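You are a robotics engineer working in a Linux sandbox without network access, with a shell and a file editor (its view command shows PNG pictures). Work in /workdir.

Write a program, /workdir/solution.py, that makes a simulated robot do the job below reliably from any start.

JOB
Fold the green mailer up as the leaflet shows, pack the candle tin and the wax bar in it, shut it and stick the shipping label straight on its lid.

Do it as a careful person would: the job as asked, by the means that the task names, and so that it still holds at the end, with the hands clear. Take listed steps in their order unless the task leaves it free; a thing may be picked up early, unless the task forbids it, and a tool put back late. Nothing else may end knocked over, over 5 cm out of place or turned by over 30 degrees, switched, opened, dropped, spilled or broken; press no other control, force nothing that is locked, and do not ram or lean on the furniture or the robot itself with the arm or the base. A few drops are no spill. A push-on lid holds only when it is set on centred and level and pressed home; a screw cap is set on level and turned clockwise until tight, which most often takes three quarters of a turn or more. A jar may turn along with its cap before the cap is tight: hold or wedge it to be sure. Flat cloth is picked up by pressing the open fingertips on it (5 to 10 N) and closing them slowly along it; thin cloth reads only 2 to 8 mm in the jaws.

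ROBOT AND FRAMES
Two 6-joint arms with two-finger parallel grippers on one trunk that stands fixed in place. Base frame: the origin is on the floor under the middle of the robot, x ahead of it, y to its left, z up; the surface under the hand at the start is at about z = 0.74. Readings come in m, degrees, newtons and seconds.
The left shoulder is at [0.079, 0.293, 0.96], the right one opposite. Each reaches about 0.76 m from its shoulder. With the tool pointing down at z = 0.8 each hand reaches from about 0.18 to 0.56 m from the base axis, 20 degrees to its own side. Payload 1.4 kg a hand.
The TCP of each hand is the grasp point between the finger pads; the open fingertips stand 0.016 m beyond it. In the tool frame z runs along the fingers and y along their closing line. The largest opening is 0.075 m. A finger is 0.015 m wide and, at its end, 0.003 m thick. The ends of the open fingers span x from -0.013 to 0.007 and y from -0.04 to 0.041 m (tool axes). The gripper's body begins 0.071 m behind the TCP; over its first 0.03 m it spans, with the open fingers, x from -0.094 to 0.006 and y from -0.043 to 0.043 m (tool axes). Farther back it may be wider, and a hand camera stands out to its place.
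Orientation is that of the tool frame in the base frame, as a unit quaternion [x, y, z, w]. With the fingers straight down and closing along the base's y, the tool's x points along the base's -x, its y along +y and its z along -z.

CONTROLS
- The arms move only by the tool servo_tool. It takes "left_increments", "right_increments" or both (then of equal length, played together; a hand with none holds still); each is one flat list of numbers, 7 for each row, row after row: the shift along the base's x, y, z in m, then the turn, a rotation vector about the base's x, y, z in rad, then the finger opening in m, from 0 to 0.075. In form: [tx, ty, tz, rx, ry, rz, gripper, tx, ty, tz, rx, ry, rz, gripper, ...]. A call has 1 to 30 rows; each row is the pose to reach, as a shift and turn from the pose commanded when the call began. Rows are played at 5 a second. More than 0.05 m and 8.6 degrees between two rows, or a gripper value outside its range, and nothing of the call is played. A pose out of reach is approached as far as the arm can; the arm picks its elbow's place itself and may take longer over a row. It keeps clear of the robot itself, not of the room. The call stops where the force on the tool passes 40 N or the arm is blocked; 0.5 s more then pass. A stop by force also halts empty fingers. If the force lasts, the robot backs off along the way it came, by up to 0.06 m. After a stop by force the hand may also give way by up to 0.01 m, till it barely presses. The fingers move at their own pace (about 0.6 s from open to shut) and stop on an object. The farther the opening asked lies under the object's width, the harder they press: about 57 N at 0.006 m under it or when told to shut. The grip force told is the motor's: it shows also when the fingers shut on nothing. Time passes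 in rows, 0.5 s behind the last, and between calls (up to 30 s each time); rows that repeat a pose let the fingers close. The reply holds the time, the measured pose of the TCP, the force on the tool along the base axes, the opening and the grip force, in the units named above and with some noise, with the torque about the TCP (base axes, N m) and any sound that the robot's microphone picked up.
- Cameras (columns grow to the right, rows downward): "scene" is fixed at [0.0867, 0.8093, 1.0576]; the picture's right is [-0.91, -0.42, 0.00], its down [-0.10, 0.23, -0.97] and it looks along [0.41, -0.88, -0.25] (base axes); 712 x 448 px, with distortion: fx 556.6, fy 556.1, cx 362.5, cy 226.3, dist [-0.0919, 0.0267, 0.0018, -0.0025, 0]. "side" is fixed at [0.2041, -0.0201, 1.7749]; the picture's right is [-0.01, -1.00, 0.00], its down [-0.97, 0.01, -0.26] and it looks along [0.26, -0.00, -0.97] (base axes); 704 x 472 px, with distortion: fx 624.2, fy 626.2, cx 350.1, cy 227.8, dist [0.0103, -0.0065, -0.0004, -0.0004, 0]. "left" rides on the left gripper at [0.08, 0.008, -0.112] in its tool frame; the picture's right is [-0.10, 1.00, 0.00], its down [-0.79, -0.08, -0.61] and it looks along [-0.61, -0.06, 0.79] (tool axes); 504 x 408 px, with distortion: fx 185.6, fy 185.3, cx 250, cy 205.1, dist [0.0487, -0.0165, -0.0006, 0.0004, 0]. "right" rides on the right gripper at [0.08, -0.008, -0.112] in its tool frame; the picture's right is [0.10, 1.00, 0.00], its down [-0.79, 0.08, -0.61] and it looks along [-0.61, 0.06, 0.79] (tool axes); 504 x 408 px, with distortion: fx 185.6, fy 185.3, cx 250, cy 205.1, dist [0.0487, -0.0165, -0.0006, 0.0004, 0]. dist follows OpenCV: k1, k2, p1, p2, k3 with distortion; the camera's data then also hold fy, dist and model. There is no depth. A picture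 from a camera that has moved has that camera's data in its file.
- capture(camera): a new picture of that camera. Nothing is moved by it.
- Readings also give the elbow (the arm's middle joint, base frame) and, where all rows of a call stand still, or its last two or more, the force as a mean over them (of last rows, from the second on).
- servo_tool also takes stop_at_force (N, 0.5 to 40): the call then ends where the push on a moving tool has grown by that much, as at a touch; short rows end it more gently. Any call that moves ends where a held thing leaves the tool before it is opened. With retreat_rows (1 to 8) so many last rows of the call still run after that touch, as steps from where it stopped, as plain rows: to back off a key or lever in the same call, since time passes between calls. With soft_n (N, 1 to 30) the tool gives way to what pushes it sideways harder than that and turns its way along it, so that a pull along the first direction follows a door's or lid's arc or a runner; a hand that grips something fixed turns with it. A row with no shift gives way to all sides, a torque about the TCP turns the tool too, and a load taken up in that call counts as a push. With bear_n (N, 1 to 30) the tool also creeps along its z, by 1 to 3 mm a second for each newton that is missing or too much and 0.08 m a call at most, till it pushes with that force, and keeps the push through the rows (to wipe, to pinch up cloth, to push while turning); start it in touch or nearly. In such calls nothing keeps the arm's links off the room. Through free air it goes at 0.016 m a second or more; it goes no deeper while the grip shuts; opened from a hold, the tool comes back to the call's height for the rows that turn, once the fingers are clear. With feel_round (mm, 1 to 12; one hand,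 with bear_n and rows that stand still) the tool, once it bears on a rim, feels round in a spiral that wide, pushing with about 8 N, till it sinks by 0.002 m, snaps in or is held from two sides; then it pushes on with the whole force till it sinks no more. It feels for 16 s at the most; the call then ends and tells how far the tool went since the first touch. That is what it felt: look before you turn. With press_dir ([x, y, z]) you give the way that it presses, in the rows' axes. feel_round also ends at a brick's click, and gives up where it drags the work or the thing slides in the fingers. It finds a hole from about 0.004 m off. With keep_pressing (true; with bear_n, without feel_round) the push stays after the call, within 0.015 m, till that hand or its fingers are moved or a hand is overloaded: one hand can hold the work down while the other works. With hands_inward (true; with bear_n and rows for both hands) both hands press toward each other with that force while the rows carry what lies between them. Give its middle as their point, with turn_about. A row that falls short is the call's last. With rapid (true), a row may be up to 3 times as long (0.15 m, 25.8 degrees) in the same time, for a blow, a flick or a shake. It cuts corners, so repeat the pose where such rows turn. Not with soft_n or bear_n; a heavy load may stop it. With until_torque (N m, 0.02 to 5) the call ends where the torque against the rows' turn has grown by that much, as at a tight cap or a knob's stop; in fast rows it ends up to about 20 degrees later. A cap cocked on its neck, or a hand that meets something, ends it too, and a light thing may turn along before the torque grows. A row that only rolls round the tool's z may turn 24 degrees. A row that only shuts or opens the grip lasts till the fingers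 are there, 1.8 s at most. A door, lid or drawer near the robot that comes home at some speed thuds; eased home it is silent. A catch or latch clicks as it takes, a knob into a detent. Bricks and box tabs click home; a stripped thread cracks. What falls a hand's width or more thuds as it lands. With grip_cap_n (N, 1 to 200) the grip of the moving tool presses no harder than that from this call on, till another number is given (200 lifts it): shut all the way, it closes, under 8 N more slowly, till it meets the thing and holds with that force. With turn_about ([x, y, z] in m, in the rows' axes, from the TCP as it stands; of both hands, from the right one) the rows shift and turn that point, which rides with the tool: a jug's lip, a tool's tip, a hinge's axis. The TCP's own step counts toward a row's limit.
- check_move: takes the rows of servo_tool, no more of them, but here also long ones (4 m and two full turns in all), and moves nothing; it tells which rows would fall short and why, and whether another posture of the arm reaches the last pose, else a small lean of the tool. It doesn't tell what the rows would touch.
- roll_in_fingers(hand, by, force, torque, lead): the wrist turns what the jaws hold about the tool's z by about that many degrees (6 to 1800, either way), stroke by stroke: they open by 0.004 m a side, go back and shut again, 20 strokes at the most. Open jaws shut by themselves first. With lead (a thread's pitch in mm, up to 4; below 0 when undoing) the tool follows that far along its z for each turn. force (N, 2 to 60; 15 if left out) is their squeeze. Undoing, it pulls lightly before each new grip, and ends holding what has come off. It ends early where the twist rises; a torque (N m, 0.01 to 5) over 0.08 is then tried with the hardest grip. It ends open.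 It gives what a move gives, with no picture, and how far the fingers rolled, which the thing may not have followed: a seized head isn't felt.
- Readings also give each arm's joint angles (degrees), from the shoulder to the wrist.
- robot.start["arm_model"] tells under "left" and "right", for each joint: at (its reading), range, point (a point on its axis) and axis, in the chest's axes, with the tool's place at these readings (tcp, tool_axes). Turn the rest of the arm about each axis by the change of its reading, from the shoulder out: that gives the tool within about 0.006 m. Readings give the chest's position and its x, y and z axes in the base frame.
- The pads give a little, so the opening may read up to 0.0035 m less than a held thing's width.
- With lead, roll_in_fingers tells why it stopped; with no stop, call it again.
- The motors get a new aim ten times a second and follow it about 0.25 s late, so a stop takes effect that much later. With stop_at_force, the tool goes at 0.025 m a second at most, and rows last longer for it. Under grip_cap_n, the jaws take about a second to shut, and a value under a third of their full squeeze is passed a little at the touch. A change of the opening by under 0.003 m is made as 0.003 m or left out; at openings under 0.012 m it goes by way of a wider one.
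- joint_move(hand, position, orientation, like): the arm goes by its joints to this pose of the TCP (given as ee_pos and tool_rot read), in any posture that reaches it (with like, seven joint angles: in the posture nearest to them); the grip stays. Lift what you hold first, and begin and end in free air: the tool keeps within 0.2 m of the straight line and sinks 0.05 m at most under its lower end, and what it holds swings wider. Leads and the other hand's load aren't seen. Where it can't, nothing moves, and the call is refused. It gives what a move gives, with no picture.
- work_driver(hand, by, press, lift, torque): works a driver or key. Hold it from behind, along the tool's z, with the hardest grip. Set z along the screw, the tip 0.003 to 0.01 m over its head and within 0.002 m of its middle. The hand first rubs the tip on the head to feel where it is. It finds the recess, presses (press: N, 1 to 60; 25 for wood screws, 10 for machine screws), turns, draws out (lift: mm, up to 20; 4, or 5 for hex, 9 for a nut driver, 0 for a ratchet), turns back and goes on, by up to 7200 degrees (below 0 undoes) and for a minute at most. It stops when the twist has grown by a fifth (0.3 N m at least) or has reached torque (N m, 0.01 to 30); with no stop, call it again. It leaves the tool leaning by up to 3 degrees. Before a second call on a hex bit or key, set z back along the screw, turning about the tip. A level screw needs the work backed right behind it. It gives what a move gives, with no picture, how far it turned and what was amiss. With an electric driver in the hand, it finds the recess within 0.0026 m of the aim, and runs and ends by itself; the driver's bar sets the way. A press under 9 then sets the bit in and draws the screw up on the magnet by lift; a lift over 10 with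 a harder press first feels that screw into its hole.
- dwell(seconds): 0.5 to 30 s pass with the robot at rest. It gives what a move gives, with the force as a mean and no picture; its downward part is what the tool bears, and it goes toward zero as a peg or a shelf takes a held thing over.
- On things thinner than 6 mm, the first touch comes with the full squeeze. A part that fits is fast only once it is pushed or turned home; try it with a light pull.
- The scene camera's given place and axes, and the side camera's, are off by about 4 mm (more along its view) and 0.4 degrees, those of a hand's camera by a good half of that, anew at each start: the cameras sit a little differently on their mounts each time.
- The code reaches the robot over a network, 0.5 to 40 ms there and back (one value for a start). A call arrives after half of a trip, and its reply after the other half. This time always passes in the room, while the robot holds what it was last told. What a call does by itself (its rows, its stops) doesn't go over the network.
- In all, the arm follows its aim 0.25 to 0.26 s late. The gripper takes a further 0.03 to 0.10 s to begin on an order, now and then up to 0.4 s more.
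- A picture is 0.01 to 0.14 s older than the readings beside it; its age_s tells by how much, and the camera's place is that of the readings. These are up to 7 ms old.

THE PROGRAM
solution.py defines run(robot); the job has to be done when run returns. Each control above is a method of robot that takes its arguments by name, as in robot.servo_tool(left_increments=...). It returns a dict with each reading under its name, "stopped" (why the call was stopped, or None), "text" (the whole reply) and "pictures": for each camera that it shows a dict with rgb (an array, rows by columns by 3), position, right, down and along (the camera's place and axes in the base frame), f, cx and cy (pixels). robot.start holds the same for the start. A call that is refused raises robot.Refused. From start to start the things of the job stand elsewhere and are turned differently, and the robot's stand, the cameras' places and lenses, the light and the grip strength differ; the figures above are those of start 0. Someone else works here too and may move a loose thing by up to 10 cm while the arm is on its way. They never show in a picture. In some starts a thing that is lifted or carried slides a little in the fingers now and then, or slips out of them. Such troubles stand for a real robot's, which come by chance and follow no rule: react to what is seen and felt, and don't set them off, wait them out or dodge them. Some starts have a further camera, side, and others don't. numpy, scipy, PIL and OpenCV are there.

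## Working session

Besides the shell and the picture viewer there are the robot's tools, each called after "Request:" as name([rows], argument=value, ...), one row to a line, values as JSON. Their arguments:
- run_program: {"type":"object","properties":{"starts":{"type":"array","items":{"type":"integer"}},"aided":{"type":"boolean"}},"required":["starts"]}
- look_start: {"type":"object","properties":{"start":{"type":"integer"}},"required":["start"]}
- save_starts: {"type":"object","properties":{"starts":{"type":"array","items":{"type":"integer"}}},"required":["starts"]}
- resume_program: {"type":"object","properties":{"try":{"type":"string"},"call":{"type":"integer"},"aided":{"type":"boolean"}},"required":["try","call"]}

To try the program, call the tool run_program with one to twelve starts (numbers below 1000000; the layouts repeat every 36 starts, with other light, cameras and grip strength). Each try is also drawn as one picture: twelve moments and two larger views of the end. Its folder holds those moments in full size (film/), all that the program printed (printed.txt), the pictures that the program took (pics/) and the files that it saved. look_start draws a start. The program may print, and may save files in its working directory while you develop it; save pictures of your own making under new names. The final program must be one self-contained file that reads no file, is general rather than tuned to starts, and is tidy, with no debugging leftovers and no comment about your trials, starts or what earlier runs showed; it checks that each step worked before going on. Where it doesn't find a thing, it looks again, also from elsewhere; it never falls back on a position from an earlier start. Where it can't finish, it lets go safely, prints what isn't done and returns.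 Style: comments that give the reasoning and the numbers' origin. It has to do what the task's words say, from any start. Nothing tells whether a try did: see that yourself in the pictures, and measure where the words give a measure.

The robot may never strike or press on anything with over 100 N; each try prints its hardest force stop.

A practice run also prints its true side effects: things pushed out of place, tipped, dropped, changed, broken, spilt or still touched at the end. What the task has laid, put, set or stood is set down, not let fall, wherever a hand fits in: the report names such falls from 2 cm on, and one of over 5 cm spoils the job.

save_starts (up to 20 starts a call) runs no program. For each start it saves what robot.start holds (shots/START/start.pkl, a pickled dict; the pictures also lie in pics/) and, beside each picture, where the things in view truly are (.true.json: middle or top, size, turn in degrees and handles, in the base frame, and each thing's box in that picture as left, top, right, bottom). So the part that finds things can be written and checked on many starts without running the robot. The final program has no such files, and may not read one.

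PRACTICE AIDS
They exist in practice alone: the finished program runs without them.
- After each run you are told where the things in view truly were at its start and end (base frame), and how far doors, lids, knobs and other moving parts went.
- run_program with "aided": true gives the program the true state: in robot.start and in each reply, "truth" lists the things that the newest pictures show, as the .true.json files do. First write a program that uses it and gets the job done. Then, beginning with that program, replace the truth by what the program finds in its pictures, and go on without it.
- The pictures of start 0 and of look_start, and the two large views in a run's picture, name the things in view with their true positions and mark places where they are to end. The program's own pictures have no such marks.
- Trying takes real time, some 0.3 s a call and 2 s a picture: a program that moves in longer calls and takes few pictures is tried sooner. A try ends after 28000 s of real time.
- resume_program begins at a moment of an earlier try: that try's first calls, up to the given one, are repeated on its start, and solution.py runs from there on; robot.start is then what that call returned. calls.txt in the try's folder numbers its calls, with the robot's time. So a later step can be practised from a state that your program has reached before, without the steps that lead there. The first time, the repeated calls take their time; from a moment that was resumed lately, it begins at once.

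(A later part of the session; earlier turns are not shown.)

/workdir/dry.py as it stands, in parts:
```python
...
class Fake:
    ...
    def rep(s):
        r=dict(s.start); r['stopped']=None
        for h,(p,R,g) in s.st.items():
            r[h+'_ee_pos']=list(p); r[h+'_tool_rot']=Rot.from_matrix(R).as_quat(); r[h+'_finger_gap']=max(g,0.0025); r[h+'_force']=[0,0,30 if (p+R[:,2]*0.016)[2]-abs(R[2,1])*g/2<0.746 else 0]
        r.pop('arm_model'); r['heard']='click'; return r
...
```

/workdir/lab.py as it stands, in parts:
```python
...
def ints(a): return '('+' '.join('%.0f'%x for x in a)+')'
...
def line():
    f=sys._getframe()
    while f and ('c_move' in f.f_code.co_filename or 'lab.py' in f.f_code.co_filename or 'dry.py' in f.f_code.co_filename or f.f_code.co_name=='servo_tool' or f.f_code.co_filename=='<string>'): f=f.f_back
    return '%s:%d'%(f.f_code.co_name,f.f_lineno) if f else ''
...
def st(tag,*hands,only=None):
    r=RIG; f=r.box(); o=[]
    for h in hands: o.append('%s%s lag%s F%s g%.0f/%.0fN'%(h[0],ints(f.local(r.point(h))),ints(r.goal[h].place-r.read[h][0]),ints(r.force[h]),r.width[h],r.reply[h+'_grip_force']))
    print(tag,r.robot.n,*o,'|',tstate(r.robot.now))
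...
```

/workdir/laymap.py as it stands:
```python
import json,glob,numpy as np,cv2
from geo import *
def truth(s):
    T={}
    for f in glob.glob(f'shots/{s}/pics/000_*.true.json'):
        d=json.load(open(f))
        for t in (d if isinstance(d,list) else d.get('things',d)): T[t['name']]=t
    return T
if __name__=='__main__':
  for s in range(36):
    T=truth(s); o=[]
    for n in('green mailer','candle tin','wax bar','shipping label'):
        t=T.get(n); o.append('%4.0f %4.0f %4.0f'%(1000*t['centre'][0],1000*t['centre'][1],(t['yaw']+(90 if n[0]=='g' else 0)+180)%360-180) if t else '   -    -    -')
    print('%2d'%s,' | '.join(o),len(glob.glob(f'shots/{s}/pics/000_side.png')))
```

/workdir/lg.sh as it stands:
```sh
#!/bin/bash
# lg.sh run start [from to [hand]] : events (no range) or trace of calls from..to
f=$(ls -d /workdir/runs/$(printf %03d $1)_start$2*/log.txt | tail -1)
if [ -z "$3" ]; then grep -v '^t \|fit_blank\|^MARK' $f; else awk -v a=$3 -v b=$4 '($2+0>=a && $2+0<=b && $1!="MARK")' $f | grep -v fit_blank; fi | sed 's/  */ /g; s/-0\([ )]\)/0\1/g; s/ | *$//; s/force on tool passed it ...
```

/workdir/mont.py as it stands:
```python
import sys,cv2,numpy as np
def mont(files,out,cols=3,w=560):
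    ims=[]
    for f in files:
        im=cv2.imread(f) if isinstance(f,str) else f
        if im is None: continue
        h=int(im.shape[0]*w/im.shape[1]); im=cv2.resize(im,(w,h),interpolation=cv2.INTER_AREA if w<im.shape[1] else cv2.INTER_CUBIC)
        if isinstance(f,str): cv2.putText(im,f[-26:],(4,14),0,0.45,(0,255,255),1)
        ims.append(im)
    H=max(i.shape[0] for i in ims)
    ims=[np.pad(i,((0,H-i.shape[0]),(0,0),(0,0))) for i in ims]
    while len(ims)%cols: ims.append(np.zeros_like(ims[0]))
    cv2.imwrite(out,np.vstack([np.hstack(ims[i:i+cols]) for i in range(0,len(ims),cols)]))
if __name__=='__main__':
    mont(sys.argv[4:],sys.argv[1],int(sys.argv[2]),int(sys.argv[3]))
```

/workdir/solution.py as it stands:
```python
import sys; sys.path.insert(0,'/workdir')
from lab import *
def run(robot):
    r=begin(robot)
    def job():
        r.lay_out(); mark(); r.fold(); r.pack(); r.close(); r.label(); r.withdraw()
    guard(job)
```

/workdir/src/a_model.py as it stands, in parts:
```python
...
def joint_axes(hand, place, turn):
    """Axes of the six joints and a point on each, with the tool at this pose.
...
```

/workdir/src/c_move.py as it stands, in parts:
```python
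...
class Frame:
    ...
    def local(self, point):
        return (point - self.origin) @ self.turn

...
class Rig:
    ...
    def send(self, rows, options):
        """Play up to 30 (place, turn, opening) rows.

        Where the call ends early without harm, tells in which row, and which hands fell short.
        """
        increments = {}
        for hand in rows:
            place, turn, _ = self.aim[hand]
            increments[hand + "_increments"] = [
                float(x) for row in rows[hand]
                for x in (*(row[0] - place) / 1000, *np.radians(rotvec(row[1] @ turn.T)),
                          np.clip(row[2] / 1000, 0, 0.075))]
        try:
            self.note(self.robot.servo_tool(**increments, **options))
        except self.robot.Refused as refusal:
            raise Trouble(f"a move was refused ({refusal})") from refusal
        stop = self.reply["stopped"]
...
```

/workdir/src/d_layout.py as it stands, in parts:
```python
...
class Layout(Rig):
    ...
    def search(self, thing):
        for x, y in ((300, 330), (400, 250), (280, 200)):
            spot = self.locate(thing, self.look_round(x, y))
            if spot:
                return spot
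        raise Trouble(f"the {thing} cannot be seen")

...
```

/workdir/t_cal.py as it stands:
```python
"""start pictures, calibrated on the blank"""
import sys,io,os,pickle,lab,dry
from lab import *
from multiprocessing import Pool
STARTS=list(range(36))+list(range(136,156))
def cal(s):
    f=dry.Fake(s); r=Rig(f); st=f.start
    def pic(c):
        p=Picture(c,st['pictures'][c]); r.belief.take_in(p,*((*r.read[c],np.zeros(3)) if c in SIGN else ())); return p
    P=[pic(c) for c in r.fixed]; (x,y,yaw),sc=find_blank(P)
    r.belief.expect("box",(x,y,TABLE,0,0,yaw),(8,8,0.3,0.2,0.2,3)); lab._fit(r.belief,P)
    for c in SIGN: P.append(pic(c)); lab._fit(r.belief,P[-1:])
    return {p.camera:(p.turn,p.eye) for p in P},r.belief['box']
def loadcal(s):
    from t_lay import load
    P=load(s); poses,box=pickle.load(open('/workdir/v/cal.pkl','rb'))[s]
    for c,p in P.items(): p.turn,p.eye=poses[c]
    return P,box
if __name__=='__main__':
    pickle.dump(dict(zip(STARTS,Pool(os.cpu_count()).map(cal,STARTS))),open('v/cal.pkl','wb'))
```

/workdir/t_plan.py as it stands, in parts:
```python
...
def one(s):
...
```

```bash
cd /workdir; python3 - <<'E'
from laymap import truth
import numpy as np
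o=[]
for s in range(36):
    T=truth(s); f=T.get('label feeder'); l=T['shipping label']; m=T['green mailer']
    o.append((l['centre'][1],'%d:(%.0f %.0f %.0f)'%(s,1000*l['centre'][0],1000*l['centre'][1],l['yaw']+90)))
    if s==5: print({k:v for k,v in f.items() if k in('size','centre','foot_top_z')},l['centre'],l.get('size'))
print(*[x for _,x in sorted(o)[::-1]])
E
cat > t_foot.py <<'E'
"""low parts of the hands, in the frame of the box, by step"""
import sys,io,os,lab,dry,collections
from lab import *
import t_plan
HULL=np.array([(x,y,-70) for x in(-20,-90) for y in(-78,78)]+[(-94,y,-71) for y in(-43,43)]+[(100+a,b,-122) for a in(-20,20) for b in(-20,20)]+[(0,0,16)])
rec=collections.OrderedDict()
class F(dry.Fake):
    def servo_tool(s,**kw):
        st0=dict(s.st); rows={h:np.reshape(kw[h+'_increments'],(-1,7)) for h in s.st if h+'_increments' in kw}; r=lab.RIG
        for i in range(len(next(iter(rows.values())))):
            for h,x in rows.items():
                s.st[h]=(st0[h][0]+x[i,:3],dry.Rot.from_rotvec(x[i,3:6]).as_matrix()@st0[h][1],x[i,6])
                P=r.box().local(1000*s.st[h][0]+HULL@s.st[h][1].T); w=lab.line().split(':')[0]
                ax,pts=joint_axes(h,1000*s.st[h][0],s.st[h][1]); e=rec.setdefault((w,h),[[],99,r.box().origin[:2]]); e[0]+=list(P[P[:,2]<88]); e[1]=min(e[1],516-np.linalg.norm(pts[3]-pts[1]))
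        return s.rep()
t_plan.F=F; t_plan.FULL=True; print(t_plan.one(int(sys.argv[2])))
for (w,h),(P,m,o) in rec.items():
    P=np.array(P).reshape(-1,3); Q=P[P[:,1]<-125]
    if len(Q) or m<40: print(w,h[0],ints(o),'reach%.0f'%m,*['v>%d:u%.0f..%.0f'%(a-50,*np.percentile(Q[(Q[:,1]<=a)&(Q[:,1]>a-50),0],(0,100))) for a in range(-125,-400,-50) if ((Q[:,1]<=a)&(Q[:,1]>a-50)).any()])
E
python3 t_foot.py f 0
```

```text
{'centre': [0.544, -0.128, 0.777], 'size': [0.12, 0.118, 0.075], 'foot_top_z': [0.74, 0.815]} [0.504, -0.11, 0.815] [0.056, 0.078, 0.0]
5:(504 -110 -24) 30:(534 -181 -1) 32:(610 -201 3) 27:(573 -211 4) 24:(477 -217 29) 34:(571 -237 2) 3:(455 -239 9) 21:(628 -242 -6) 13:(596 -249 20) 10:(445 -259 16) 7:(453 -261 -32) 26:(444 -267 23) 9:(620 -273 -6) 33:(568 -283 -10) 14:(486 -299 -8) 29:(520 -300 -16) 4:(548 -305 -34) 12:(578 -313 10) 20:(454 -318 -15) 0:(538 -319 3) 2:(536 -326 19) 18:(584 -333 -18) 1:(607 -335 -13) 31:(531 -342 11) 23:(438 -342 14) 25:(578 -348 21) 6:(354 -375 15) 19:(370 -384 -11) 35:(602 -388 -11) 17:(505 -394 28) 15:(477 -394 -15) 16:(641 -398 8) 28:(564 -400 10) 8:(354 -405 32) 22:(586 -436 7) 11:(362 -444 -4)
0 edge 236 fl(385 -15)28 ba(360 -15)79 le(360 -15)16 ri(360 10)16 st(360 40)96 sh(450 25)116 shoves 0 (20, 70) 
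stroke r (432 -19) reach78 v>-175:u-0..71 v>-225:u10..58
<lambda> r (432 -19) reach99 v>-175:u-24..98 v>-225:u10..37
prise_ear r (385 -15) reach99 v>-175:u-73..28 v>-225:u-53..22
start_front r (385 -15) reach99 v>-175:u-78..77 v>-225:u-64..30 v>-275:u-63..19
take_front r (385 -15) reach99 v>-225:u-107..37 v>-275:u-109..32
grip_front r (385 -15) reach99 v>-225:u-79..-40
steer r (385 -15) reach99 v>-225:u-130..-47
raise_back r (358 -16) reach60 v>-225:u-108..18 v>-275:u-99..8
raise_outer r (356 -16) reach99 v>-175:u-5..-5 v>-225:u-97..89 v>-275:u15..89 v>-325:u15..89
turn_front r (356 -16) reach99 v>-225:u-100..-31
let_go r (356 -16) reach99 v>-225:u-97..-51 v>-275:u-96..-96
fold_ears r (357 11) reach99 v>-175:u-122..79 v>-225:u-144..173 v>-275:u-144..173 v>-325:u-102..165
sweep r (359 11) reach99 v>-225:u15..85
stand_back r (358 42) reach40 v>-175:u60..170 v>-225:u35..173 v>-275:u91..163
hold_tuck l (449 26) reach32
crease_wings l (449 26) reach23
hold_tuck r (449 26) reach12
crease_tuck r (449 26) reach32
take_label r (449 26) reach99 v>-375:u31..62 v>-425:u-61..-21
lay_label r (449 26) reach99 v>-175:u-144..-86 v>-325:u-54..-46 v>-375:u-37..-28 v>-425:u-29..-11
dab l (449 26) reach34
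smooth_label l (449 26) reach34
```

```bash
cd /workdir; grep -n "lab(\|saw.*lab\|sheet" runs/099_start13/log.txt | sed 's/ [lLrR](.*|//' | cut -c1-100 | head -24;  grep "^t.*take_label" runs/099_start13/log.txt | head -12 | cut -c1-110
```

```text
11:  saw 10 lab 3.60 (599 -251 19) err(3 -2 -1)
426:t 446 fold_ears:228 lab(596 -249 73 20 0 5)
429:t 448 regain:171 lab(596 -249 75 20 0 1)
440:t 462 fold_ears:228 lab(596 -249 74 20 0 5)
445:t 465 regain:171 lab(596 -249 75 20 0 2)
456:t 479 fold_ears:228 lab(596 -249 73 20 0 5)
461:t 482 regain:171 (403 -15 14 18 0) lab(596 -249 75 20 0 2)
472:t 496 fold_ears:228 lab(600 -247 68 20 5 20)
473:t 497 fold_ears:228 lab(565 -265 59 -22 69 90)
474:t 498 fold_ears:228 lab(580 -290 18 -71 40 36)
475:t 499 fold_ears:228 Rbe=2 lab(577 -291 13 -71 27 26)
476:t 500 fold_ears:228 Rbe=16 F=87 lab(574 -292 1 -71 1 1)
769:  saw 802 lab 0.10 (551 -272 24) err(-23 20 -85)
771:  saw 807 lab 0.66 (458 612 -2) err(-116 904 69)
813:  sheet 838 0.08 (10 -24 30)
826:  saw 850 lab 0.03 (431 552 72) err(-143 844 -37)
828:  saw 855 lab 0.64 (458 610 0) err(-116 902 71)
870:  sheet 892 0.08 (9 -24 30)
883:  saw 904 lab 0.02 (431 547 36) err(-143 839 -73)
885:  saw 909 lab 0.67 (459 611 0) err(-115 903 71)
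927:  sheet 946 0.08 (9 -24 30)
940:  saw 958 lab 0.02 (426 554 36) err(-148 846 -73)
942:  saw 963 lab 0.65 (458 610 0) err(-116 902 71)
984:  sheet 1002 0.08 (9 -24 30)
t 801 take_label:36 R(111 -261 150)~(5 -1 -0)F(-6 -1 -0)g60 | 
t 808 take_label:39 R(-117 300 157)~(29 301 -85)F(-2 -4 0)g45 | 
t 809 take_label:39 R(-118 301 157)~(29 300 -85)F(-1 -3 1)g45 | 
t 810 take_label:39 R(-118 303 156)~(29 299 -83)F(-1 -2 1)g45 | 
t 811 take_label:39 R(-119 304 155)~(31 297 -82)F(-0 -1 2)g42 | 
t 812 take_label:41 R(-120 306 152)~(43 307 -90)F(0 -1 2)g42 | 
t 813 take_label:41 R(-121 306 151)~(52 306 -89)F(-1 -1 2)g42 | 
t 814 take_label:41 R(-121 307 147)~(62 305 -84)F(0 -1 3)g39 | 
t 815 take_label:41 R(-121 309 147)~(70 303 -85)F(-0 -1 2)g39 | 
t 816 take_label:41 R(-121 310 146)~(74 302 -83)F(0 -0 2)g39 | 
t 818 take_label:41 R(-122 309 142)~(75 303 -80)F(1 -1 -0)g39 | 
t 820 take_label:42 R(-121 314 144)~(74 298 -80)F(-0 -0 2)g36 | 
```

```bash
cd /workdir; cat > lr.sh <<'E'
#!/bin/bash
# lr.sh run start from to : trace without the idle hand
CUT=400 /workdir/lg.sh $@ | sed -E 's/ [lr]\([^)]*\)~\([^)]*\)F\([^)]*\)g[0-9]+//; s/out of reach, approached as far as the arm can//' | cut -c1-${W:-110}
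E
chmod +x lr.sh; ./lr.sh 99 11 556 601 | grep -v "pin:5[67]"; echo; ./lr.sh 99 10 660 693 | grep -v "pin:5[67]"
```

```text
559 crease_tuck:67 R(66 -15 151)~(-2 0 -4)F(-4 -4 5)g2 | tuck=106 lid=-19
560 crease_tuck:67 R(-54 -15 114)~(2 2 4)F(-1 0 6)g2 | tuck=3 lid=64
561 crease_tuck:67 R(-18 -16 152)~(-1 3 -2)F(-1 -2 1)g2 | tuck=38 lid=29 (459 12 0 0 -3)
562 crease_tuck:68 R(-20 -14 150)~(0 1 0)F(0 1 -2)g36 | tuck=37
563 crease_tuck:68 R(-54 -35 164)~(0 -3 1)F(2 2 -3)g36
564 lead_tuck:90 R(-9 25 194)~(1 4 3)F(2 2 0)g42 | tuck=25 lid=24
 chose 567 lid 30>18/24
 see 567 lead_tuck:91 301 Lwing=103/92 Ltop=78/94 Lin=99/86 Rwing=108/94 err(-1 1 0 0 1 -1) 
568 lead_tuck:97 R(9 32 205)~(-2 -1 -3)F(-4 -3 -2)g42
569 lead_tuck:97 R(1 27 191)~(0 1 2)F(3 1 0)g42
570 lead_tuck:97 R(-4 27 184)~(1 2 5)F(2 1 0)g42 | lid=25
571 lead_tuck:97 R(-21 27 168)~(1 3 5)F(5 3 0)g42 | tuck=33 lid=34
572 lead_tuck:97 R(-26 29 160)~(1 2 4)F(3 3 1)g42 | tuck=36 lid=38
573 lead_tuck:97 R(-29 27 148)~(1 3 2)F(2 1 2)g42 | tuck=38 lid=44
574 lead_tuck:97 R(-32 28 138)~(2 2 1)F(0 -1 3)g42 | tuck=43 lid=48
575 lead_tuck:97 R(-31 27 127)~(4 3 3)F(-2 -1 4)g42 | tuck=59 lid=50
576 lead_tuck:97 R(-30 27 119)~(7 4 4)F(-4 -1 4)g42 | tuck=69 lid=52
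577 lead_tuck:97 R(-25 26 115)~(9 5 5)F(-4 -1 4)g42 | tuck=83
578 lead_tuck:97 R(-21 26 112)~(9 6 6)F(-6 -2 4)g43 | tuck=96 B=89
579 lead_tuck:97 R(-15 26 111)~(8 6 6)F(-8 -5 4)g43 | tuck=109
580 lead_tuck:97 R(-12 27 108)~(7 7 6)F(-9 -6 3)g43 | tuck=118
581 lead_tuck:97 R(-13 27 105)~(5 7 3)F(-5 -1 6)g43 | tuck=120 lid=55
582 lead_tuck:97 R(-12 30 97)~(1 6 1)F(-2 -1 5)g42 | tuck=125
583 lead_tuck:97 R(-13 32 92)~(-2 3 -4)F(-2 -1 4)g42 | lid=53
584 press_lid:101 R(-26 36 84)~(-2 -3 -1)F(4 2 2)g50 | tuck=109 lid=58 B=91
585 press_lid:101 R(-27 36 85)~(-8 -5 -5)F(4 2 4)g56 | lid=54
586 press_lid:101 R(-28 36 84)~(-15 -7 -11)F(4 0 9)g61 | tuck=106 lid=52
587 press_lid:101 R(-29 36 82)~(-20 -9 -19)F(1 -3 16)g60
588 press_lid:101 R(-27 34 79)~(-27 -10 -25)F(-10 -7 20)g59
589 press_lid:101 R(-27 33 76)~(-27 -11 -27)F(-5 -5 25)g59
590 press_lid:103 R(-27 32 74)~(-27 -10 -26)F(-6 -6 27)g59
591 press_lid:103 R(-25 34 78)~(1 2 2)F(-7 -8 32)g59
592 close_once:131 R(-23 31 76)~(-6 0 -4)F(-6 -4 5)g65 | tuck=100
 STOP 593 close_once:131 (right hand): held thing left tool; commanded 
593 close_once:131 R(-28 20 114)~(-6 -6 -3)F(0 0 -1)g60 | tuck=68 lid=36 (436 -3 0 0 -8) can(8 -28)
594 close_once:131 L(-20 123 26)~(9 -20 39)F(-1 0 2)g11
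595 close_once:131 R(-30 18 114)~(-3 -3 -3)F(2 2 -1)g63
596 close_once:132 L(-9 114 49)~(-1 -5 10)F(4 0 -3)g11
597 close_once:132 L(-9 152 87)~(-3 -2 9)F(0 1 -2)g11
 SEEK 601 (-25 -15 0 0 -1 -3)
 chose 601 lid 91>37/36 tuck 90>60/68
 see 601 close_once:135 485 Ltop=78/94 Lin=99/85 err(-1 0 0 0 0 0) 
 FAILED 601 the lid did not stay shut ('require', 29)

660 lead_tuck:97 R(-23 26 173)~(3 0 3)F(4 3 1)g42 | tuck=45 lid=28
661 lead_tuck:97 R(-23 26 170)~(2 -1 3)F(5 3 0)g42
662 lead_tuck:97 R(-30 23 159)~(3 1 4)F(4 3 0)g42 | tuck=50 lid=34
663 lead_tuck:97 R(-32 23 150)~(2 2 0)F(0 -1 4)g42 | tuck=56
664 lead_tuck:97 R(-33 23 137)~(2 3 1)F(0 -1 4)g42 | tuck=68 lid=38
665 lead_tuck:97 R(-33 23 127)~(2 3 2)F(-2 -1 4)g42 | tuck=75 lid=40
666 lead_tuck:97 R(-31 22 122)~(5 6 1)F(-4 -3 8)g42 | lid=45 B=88
667 lead_tuck:97 R(-35 25 115)~(4 6 2)F(-10 -7 8)g45 | tuck=71 lid=52 B=86 (461 36 0 0 10)
668 lead_tuck:97 R(-31 25 114)~(4 7 1)F(-12 -9 10)g45 | tuck=73 B=84
669 lead_tuck:97 R(-31 28 114)~(0 6 -1)F(-11 -6 9)g45 | Lin=85 (471 39 0 0 16)
670 lead_tuck:97 R(-32 27 112)~(0 6 -3)F(-12 -8 11)g45 | lid=55 (474 41 0 0 18)
671 lead_tuck:97 R(-39 28 104)~(-1 7 -4)F(-8 -5 10)g45 | tuck=65 lid=62 (478 43 0 0 20)
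672 lead_tuck:97 R(-48 31 94)~(-2 7 -3)F(-5 -3 7)g45 | tuck=58 lid=68 B=87 (486 48 0 0 25) can(8 -32)
673 lead_tuck:97 R(-52 31 84)~(0 9 -2)F(-5 -4 6)g45 | tuck=50 lid=75
674 press_lid:101 R(-62 41 75)~(2 6 6)F(3 3 1)g50 | tuck=46 lid=78 B=91
675 press_lid:101 R(-70 44 73)~(5 5 9)F(3 2 -1)g56
676 press_lid:101 R(-75 46 70)~(6 5 9)F(4 2 0)g60
677 press_lid:101 R(-75 46 69)~(6 5 7)F(1 1 3)g60
678 press_lid:101 R(-76 46 64)~(6 5 6)F(0 -2 2)g60
679 press_lid:101 R(-76 45 58)~(6 5 7)F(0 0 4)g60 | lid=83
680 press_lid:103 R(-76 45 57)~(6 5 6)F(0 -2 4)g60
681 press_lid:103 R(-76 45 56)~(6 5 6)F(-2 -2 3)g60
682 press_lid:103 R(-77 45 53)~(7 5 7)F(0 0 3)g60 | lid=85
683 press_lid:103 R(-76 45 53)~(7 5 6)F(0 -2 5)g60
684 press_lid:103 R(-76 45 52)~(6 5 5)F(-3 -2 7)g60 | tuck=49
685 press_lid:103 R(-73 45 51)~(2 2 6)F(-3 -1 15)g61 | tuck=53
686 close_once:131 R(-77 46 50)~(1 -1 0)F(0 -2 0)g60
687 close_once:131 R(-105 31 90)~(-2 -5 2)F(2 3 -1)g60 | tuck=47 lid=55
688 close_once:132 L(-31 93 62)~(3 3 0)F(4 1 -1)g12
689 close_once:132 L(-5 129 93)~(-3 1 3)F(0 0 -2)g12
 SEEK 693 (40 15 1 0 1 24)
 chose 693 lid 91>61/56 tuck 90>42/47
 see 693 close_once:135 465 B=86/91 lid=61/56 tuck=40/47 Ltop=78/95 Lin=99/85 err(-4 -5 0 0 0 0) 
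 FAILED 693 the lid did not stay shut ('require', 29)
```

```bash
cd /workdir; grep "crease_tuck" runs/099_start10/log.txt | sed -E 's/ [lr]\([^)]*\)~\([^)]*\)F\([^)]*\)g[0-9]+//' | cut -c1-110; for s in 6 7 8 13 14 10; do echo "== $s"; grep "^t.*\(lead_tuck:97\|press_lid:101\)" runs/099_start$s/log.txt | tail -16 | python3 -c "
import sys,re
t=l=0;o=[]
for x in sys.stdin:
    a=re.search(r'tuck=(\d+)',x); b=re.search(r' lid=(\d+)',x); t=a[1] if a else t; l=b[1] if b else l
    o.append(('|' if 'press' in x else '')+'%s,%s'%(l,t)+('*' if re.search(r' \(\d+ -?\d+ -?0',x) else '')); last=x
print(*o, re.search(r' l\([^)]*\)',last)[0])"; done; grep "^t.*press_lid:101" runs/099_start11/log.txt | grep -o " l([^)]*)" | uniq | tr -d '\n'
```

```text
t 649 crease_tuck:67 R(63 -15 148)~(1 -1 -2)F(-4 -2 4)g2 | tuck=106 lid=-21 B=86
t 650 crease_tuck:67 R(-52 -15 121)~(0 -1 -4)F(-3 0 7)g2 | tuck=12 lid=57 (449 33 -0 0 3)
t 651 crease_tuck:67 R(-15 -16 153)~(-3 0 -3)F(-2 0 -0)g2 | tuck=42 lid=26
t 652 crease_tuck:68 R(-17 -16 151)~(-2 0 -1)F(-1 -1 -2)g36 | 
t 653 crease_tuck:68 R(-52 -39 163)~(-1 -1 2)F(2 2 -2)g36 | 
MARK 653 crease_tuck:71
== 6
47,46 49,59 52,69 52,81 52,92 52,104 52,112 52,117 52,119 54,122 |59,108 |59,108* |59,108 |68,106 |79,99 |86,93  l(-21 87 65)
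== 7
38,65 39,75 39,86 39,96 39,104 38,112 38,117 34,121 37,124 41,127 |57,109 |57,109* |63,107 |71,104 |81,98 |85,94  l(-27 91 65)
== 8
46,48 50,54 51,70 51,76 51,87 51,100 51,108 51,114 54,118 58,118 |58,108 |58,108* |63,107 |72,104 |81,98 |85,94  l(-27 87 65)
== 13
48,40 51,51 53,65 53,79 53,91 53,102 53,110 56,117 56,121 54,121 |58,109 |58,109 |64,107 |68,107 |79,99 |85,94  l(-26 85 63)
== 14
45,55 48,65 48,74 48,88 48,99 48,106 45,114 45,119 49,119 53,119 |60,108 |60,108 |67,106 |74,102 |82,97 |87,92  l(-23 94 67)
== 10
58,54 58,62 58,68 46,81 46,98 46,103 46,110 49,110 53,112 61,114 |69,104 |74,102 |80,98 |80,98 |80,98 |85,94  l(-28 87 65)
 l(-26 88 63) l(-25 89 63) l(-25 88 63) l(-24 89 63) l(-23 88 64) l(-24 88 64) l(-24 87 65) l(-23 87 65) l(-24 86 65)
```

```bash
cd /workdir; for s in 7 6; do grep "^t.*\(lead_tuck:97\|press_lid:101\)" runs/099_start$s/log.txt | tail -12 | head -10 | sed -E 's/ [lr]\([^)]*\)~\([^)]*\)F\([^)]*\)g[0-9]+//; s/lead_tuck:97|press_lid:101//' | cut -c1-100; grep "see.*lead_tuck" runs/099_start$s/log.txt | grep -o "err([^)]*)";  grep "^t.*press_lid:103" runs/099_start$s/log.txt | tail -2 | head -1| grep -o "R([^|]*"; done; ./lr.sh 99 10 654 659;  python3 mont.py v/a.png 3 500 runs/099_start10/ov/657_*.jpg
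```

```text
t 558  R(-20 30 112)~(3 4 4)F(-4 -2 5)g42 | tuck=104
t 559  R(-15 30 112)~(1 4 3)F(-7 -4 3)g42 | tuck=112 lid=38
t 560  R(-12 31 110)~(0 4 1)F(-4 -3 3)g42 | tuck=117
t 561  R(-13 34 106)~(-2 2 -2)F(-1 -2 4)g42 | tuck=121 lid=34
t 562  R(-13 36 100)~(-7 -0 -7)F(-2 -2 5)g43 | tuck=124 lid=37
t 563  R(-13 36 92)~(-10 -3 -12)F(-0 -1 5)g43 | tuck=127 lid=41
t 564  R(-28 37 81)~(-9 -6 -6)F(5 2 3)g50 | tuck=109 lid=57 B=91
t 565  R(-32 36 79)~(-10 -7 -7)F(7 3 1)g57 | (444 19 0 0 -1)
t 566  R(-37 35 74)~(-11 -7 -7)F(6 2 2)g60 | tuck=107 lid=63 F=89
t 567  R(-41 33 69)~(-9 -7 -7)F(2 0 4)g60 | tuck=104 lid=71
err(-2 5 1 -1 -0 1)
R(-46 29 49)~(-3 -3 -2)F(0 -0 7)g60 
t 616  R(-20 27 111)~(10 5 7)F(-7 -4 4)g42 | tuck=92 B=89
t 617  R(-14 26 110)~(9 6 7)F(-8 -3 3)g42 | tuck=104
t 618  R(-11 27 108)~(9 6 7)F(-8 -4 4)g42 | tuck=112
t 619  R(-10 28 105)~(5 6 4)F(-4 -2 6)g42 | tuck=117
t 620  R(-11 31 98)~(2 4 1)F(-2 -2 5)g42 | tuck=119
t 621  R(-11 32 91)~(-2 1 -3)F(-2 -1 4)g42 | tuck=122 lid=54
t 622  R(-24 34 84)~(-3 -2 -0)F(5 3 1)g51 | tuck=108 lid=59 B=91
t 623  R(-27 32 82)~(-6 -2 -2)F(6 2 2)g57 | F=90 (457 -29 0 0 -4)
t 624  R(-29 31 80)~(-10 -3 -5)F(6 1 2)g61 | 
t 625  R(-34 30 73)~(-10 -4 -7)F(4 -1 5)g61 | tuck=106 lid=68
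err(1 -0 -0 -0 -1 -0)
R(-43 25 51)~(-4 1 -4)F(-0 -1 8)g61 
654 lead_tuck:90 R(-5 21 197)~(-3 5 0)F(1 0 1)g42 | lid=24 B=90
 chose 657 lid 30>36/24
 see 657 lead_tuck:91 332 B=86/90 lid=29/24 Ltop=78/94 Lin=99/86 err(-3 -3 0 0 -1 0) 
658 lead_tuck:97 R(-19 25 182)~(1 2 5)F(4 3 0)g42
659 lead_tuck:97 R(-21 26 179)~(2 2 4)F(5 4 0)g42 | lid=26
```

```bash
cd /workdir; ./lr.sh 99 12 500 566 | grep -v "pin:5[67]" | W=120 cut -c1-120 | head -50; python3 mont.py v/a.png 3 480 runs/099_start12/ov/50[4-9]_*.jpg
```

```text
500 crease_wing:22 R(51 -142 130)~(-4 1 0)F(-6 1 0)g50
501 crease_wings:111 L(37 18 171)~(3 -1 3)F(6 -2 1)g26
502 crease_wings:111 L(40 37 201)~(-1 0 4)F(0 -1 -2)g26
503 crease_wings:112 L(31 174 217)~(2 -3 3)F(5 0 1)g20
504 hold_tuck:38 R(41 -11 245)~(0 -2 -5)F(-6 -4 -1)g40
 see 507 hold_tuck:39 390 Lwing=0/25 err(-4 0 0 0 1 1) 
508 hold_tuck:40 R(47 -16 225)~(-5 0 -5)F(-6 -3 -3)g40
509 hold_tuck:40 R(45 -16 199)~(-6 1 -4)F(-6 -3 -2)g40
510 hold_tuck:40 R(38 -17 172)~(-1 2 0)F(2 2 0)g40
 EXTRA 511 hold_tuck:40 {'right hand ': "row 1 (row 1: the arm can't take that pose from this posture; short b
511 hold_tuck:40 R(38 -16 174)~(1 3 0)F(-2 -2 2)g40
513 hold_tuck:41 R(36 -16 171)~(2 3 3)F(2 2 -1)g22
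 FAILED 513 the fingers missed the tuck flap ('require', 29)
514 see_lid:140 L(33 173 218)~(2 -3 2)F(6 0 1)g36 | tuck=-4
515 see_lid:140 L(27 170 218)~(2 -3 2)F(6 1 2)g36 | (468 27 4 2 1)
516 see_lid:140 R(32 -21 169)~(3 4 5)F(6 4 0)g18 | tuck=-1 (467 26 0 0 1)
 EXTRA 517 see_lid:140 {'right hand ': "row 1 (row 1: the arm can't take that pose from this posture; short by
517 see_lid:140 R(35 -25 178)~(3 -13 29)F(5 3 1)g18
519 see_lid:140 L(28 171 218)~(2 -2 2)F(4 0 0)g36
 EXTRA 520 see_lid:140 {'right hand ': 'row 1 (row 1: joint 4 at its end (1 is at the shoulder); short by 0.00
520 see_lid:140 R(35 -27 185)~(2 -11 23)F(-3 0 -1)g18
522 see_lid:140 L(-162 178 178)~(-1 1 2)F(-1 0 -1)g30 R(-59 -207 181)~(-1 -1 -1)F(3 1 1)g30 | (442 8 0 0 -15) 
 SEEK 526 (-25 -15 0 0 -1 -15)
 chose 526 lid 3>9/6 tuck -1>-7/0 Lwing 0>120/25 Rwing 92>98/88
 see 526 see_lid:141 560 Lwing=121/25? err(-4 0 1 0 1 0) lid=6
527 hold_tuck:38 R(15 -18 236)~(5 1 1)F(-3 -3 -2)g39
 see 530 hold_tuck:39 289 Lwing=121/25? err(-4 -1 1 0 1 0) 
531 hold_tuck:40 R(28 -16 226)~(-1 1 -2)F(-4 -2 -1)g39
532 hold_tuck:40 R(31 -16 199)~(-3 1 -2)F(-4 -2 -1)g39
533 hold_tuck:40 R(32 -18 174)~(-2 3 0)F(-5 -4 -2)g39
534 hold_tuck:40 R(30 -15 176)~(-2 1 -1)F(-5 -2 -1)g39
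535 hold_tuck:41 R(26 -16 175)~(-1 1 0)F(-5 -2 0)g2 | tuck=3 (445 8 0 0 -15)
536 hold_tuck:43 R(41 -17 177)~(-6 -2 0)F(-4 -2 5)g2 | tuck=0 (450 10 2 3 -16)
537 pin:53 L(-40 107 79)~(5 -4 0)F(0 1 1)g12 | tuck=-2 lid=4
 chose 540 Lwing 121>121/25 Rwing 88>106/88
 see 540 pin:54 421 Lwing=121/25? Rwing=101/88 err(-4 -2 0 0 1 1) 
 FAILED 566 the left hand found nothing to press on ('pin', 57)
```

```bash
cd /workdir; wc src/*.py; cat rs.sh ev.sh
```

```text
  228  1196  8497 src/a_model.py
  373  2503 19445 src/b_see.py
  233  1340 11415 src/c_move.py
  326  2266 18113 src/d_layout.py
  385  2286 19159 src/e_fold.py
   62   315  2841 src/f_pack.py
  146  1014  7987 src/g_shut.py
  134   837  6686 src/h_label.py
 1887 11757 94143 total
#!/bin/bash
# rs.sh run start call 'code' : solution.py that resumes ; rs.sh : whole job
if [ -z "$1" ]; then B='begin(robot)'; C='r.lay_out(); mark(); r.fold(); r.pack(); r.close(); r.label(); r.withdraw()'; else B="begin(robot,($1,$2,$3))"; C="$4"; fi
cat > /workdir/solution.py <<F
import sys; sys.path.insert(0,'/workdir')
from lab import *
def run(robot):
    r=$B
    def job():
        $C
    guard(job)
F
#!/bin/bash
# ev.sh run : failures of each start
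for d in /workdir/runs/$(printf %03d $1)_start*; do echo "== ${d##*start}"; grep -h "FAILED\|TROUBLE\|CRASH\|^END\|STOP\|SEEK\|stuck\|Not done" $d/log.txt | sed 's/  */ /g; s/force on tool passed its limit at/F/; s/the //g' | cut -c1-${CUT:-105}; done
```

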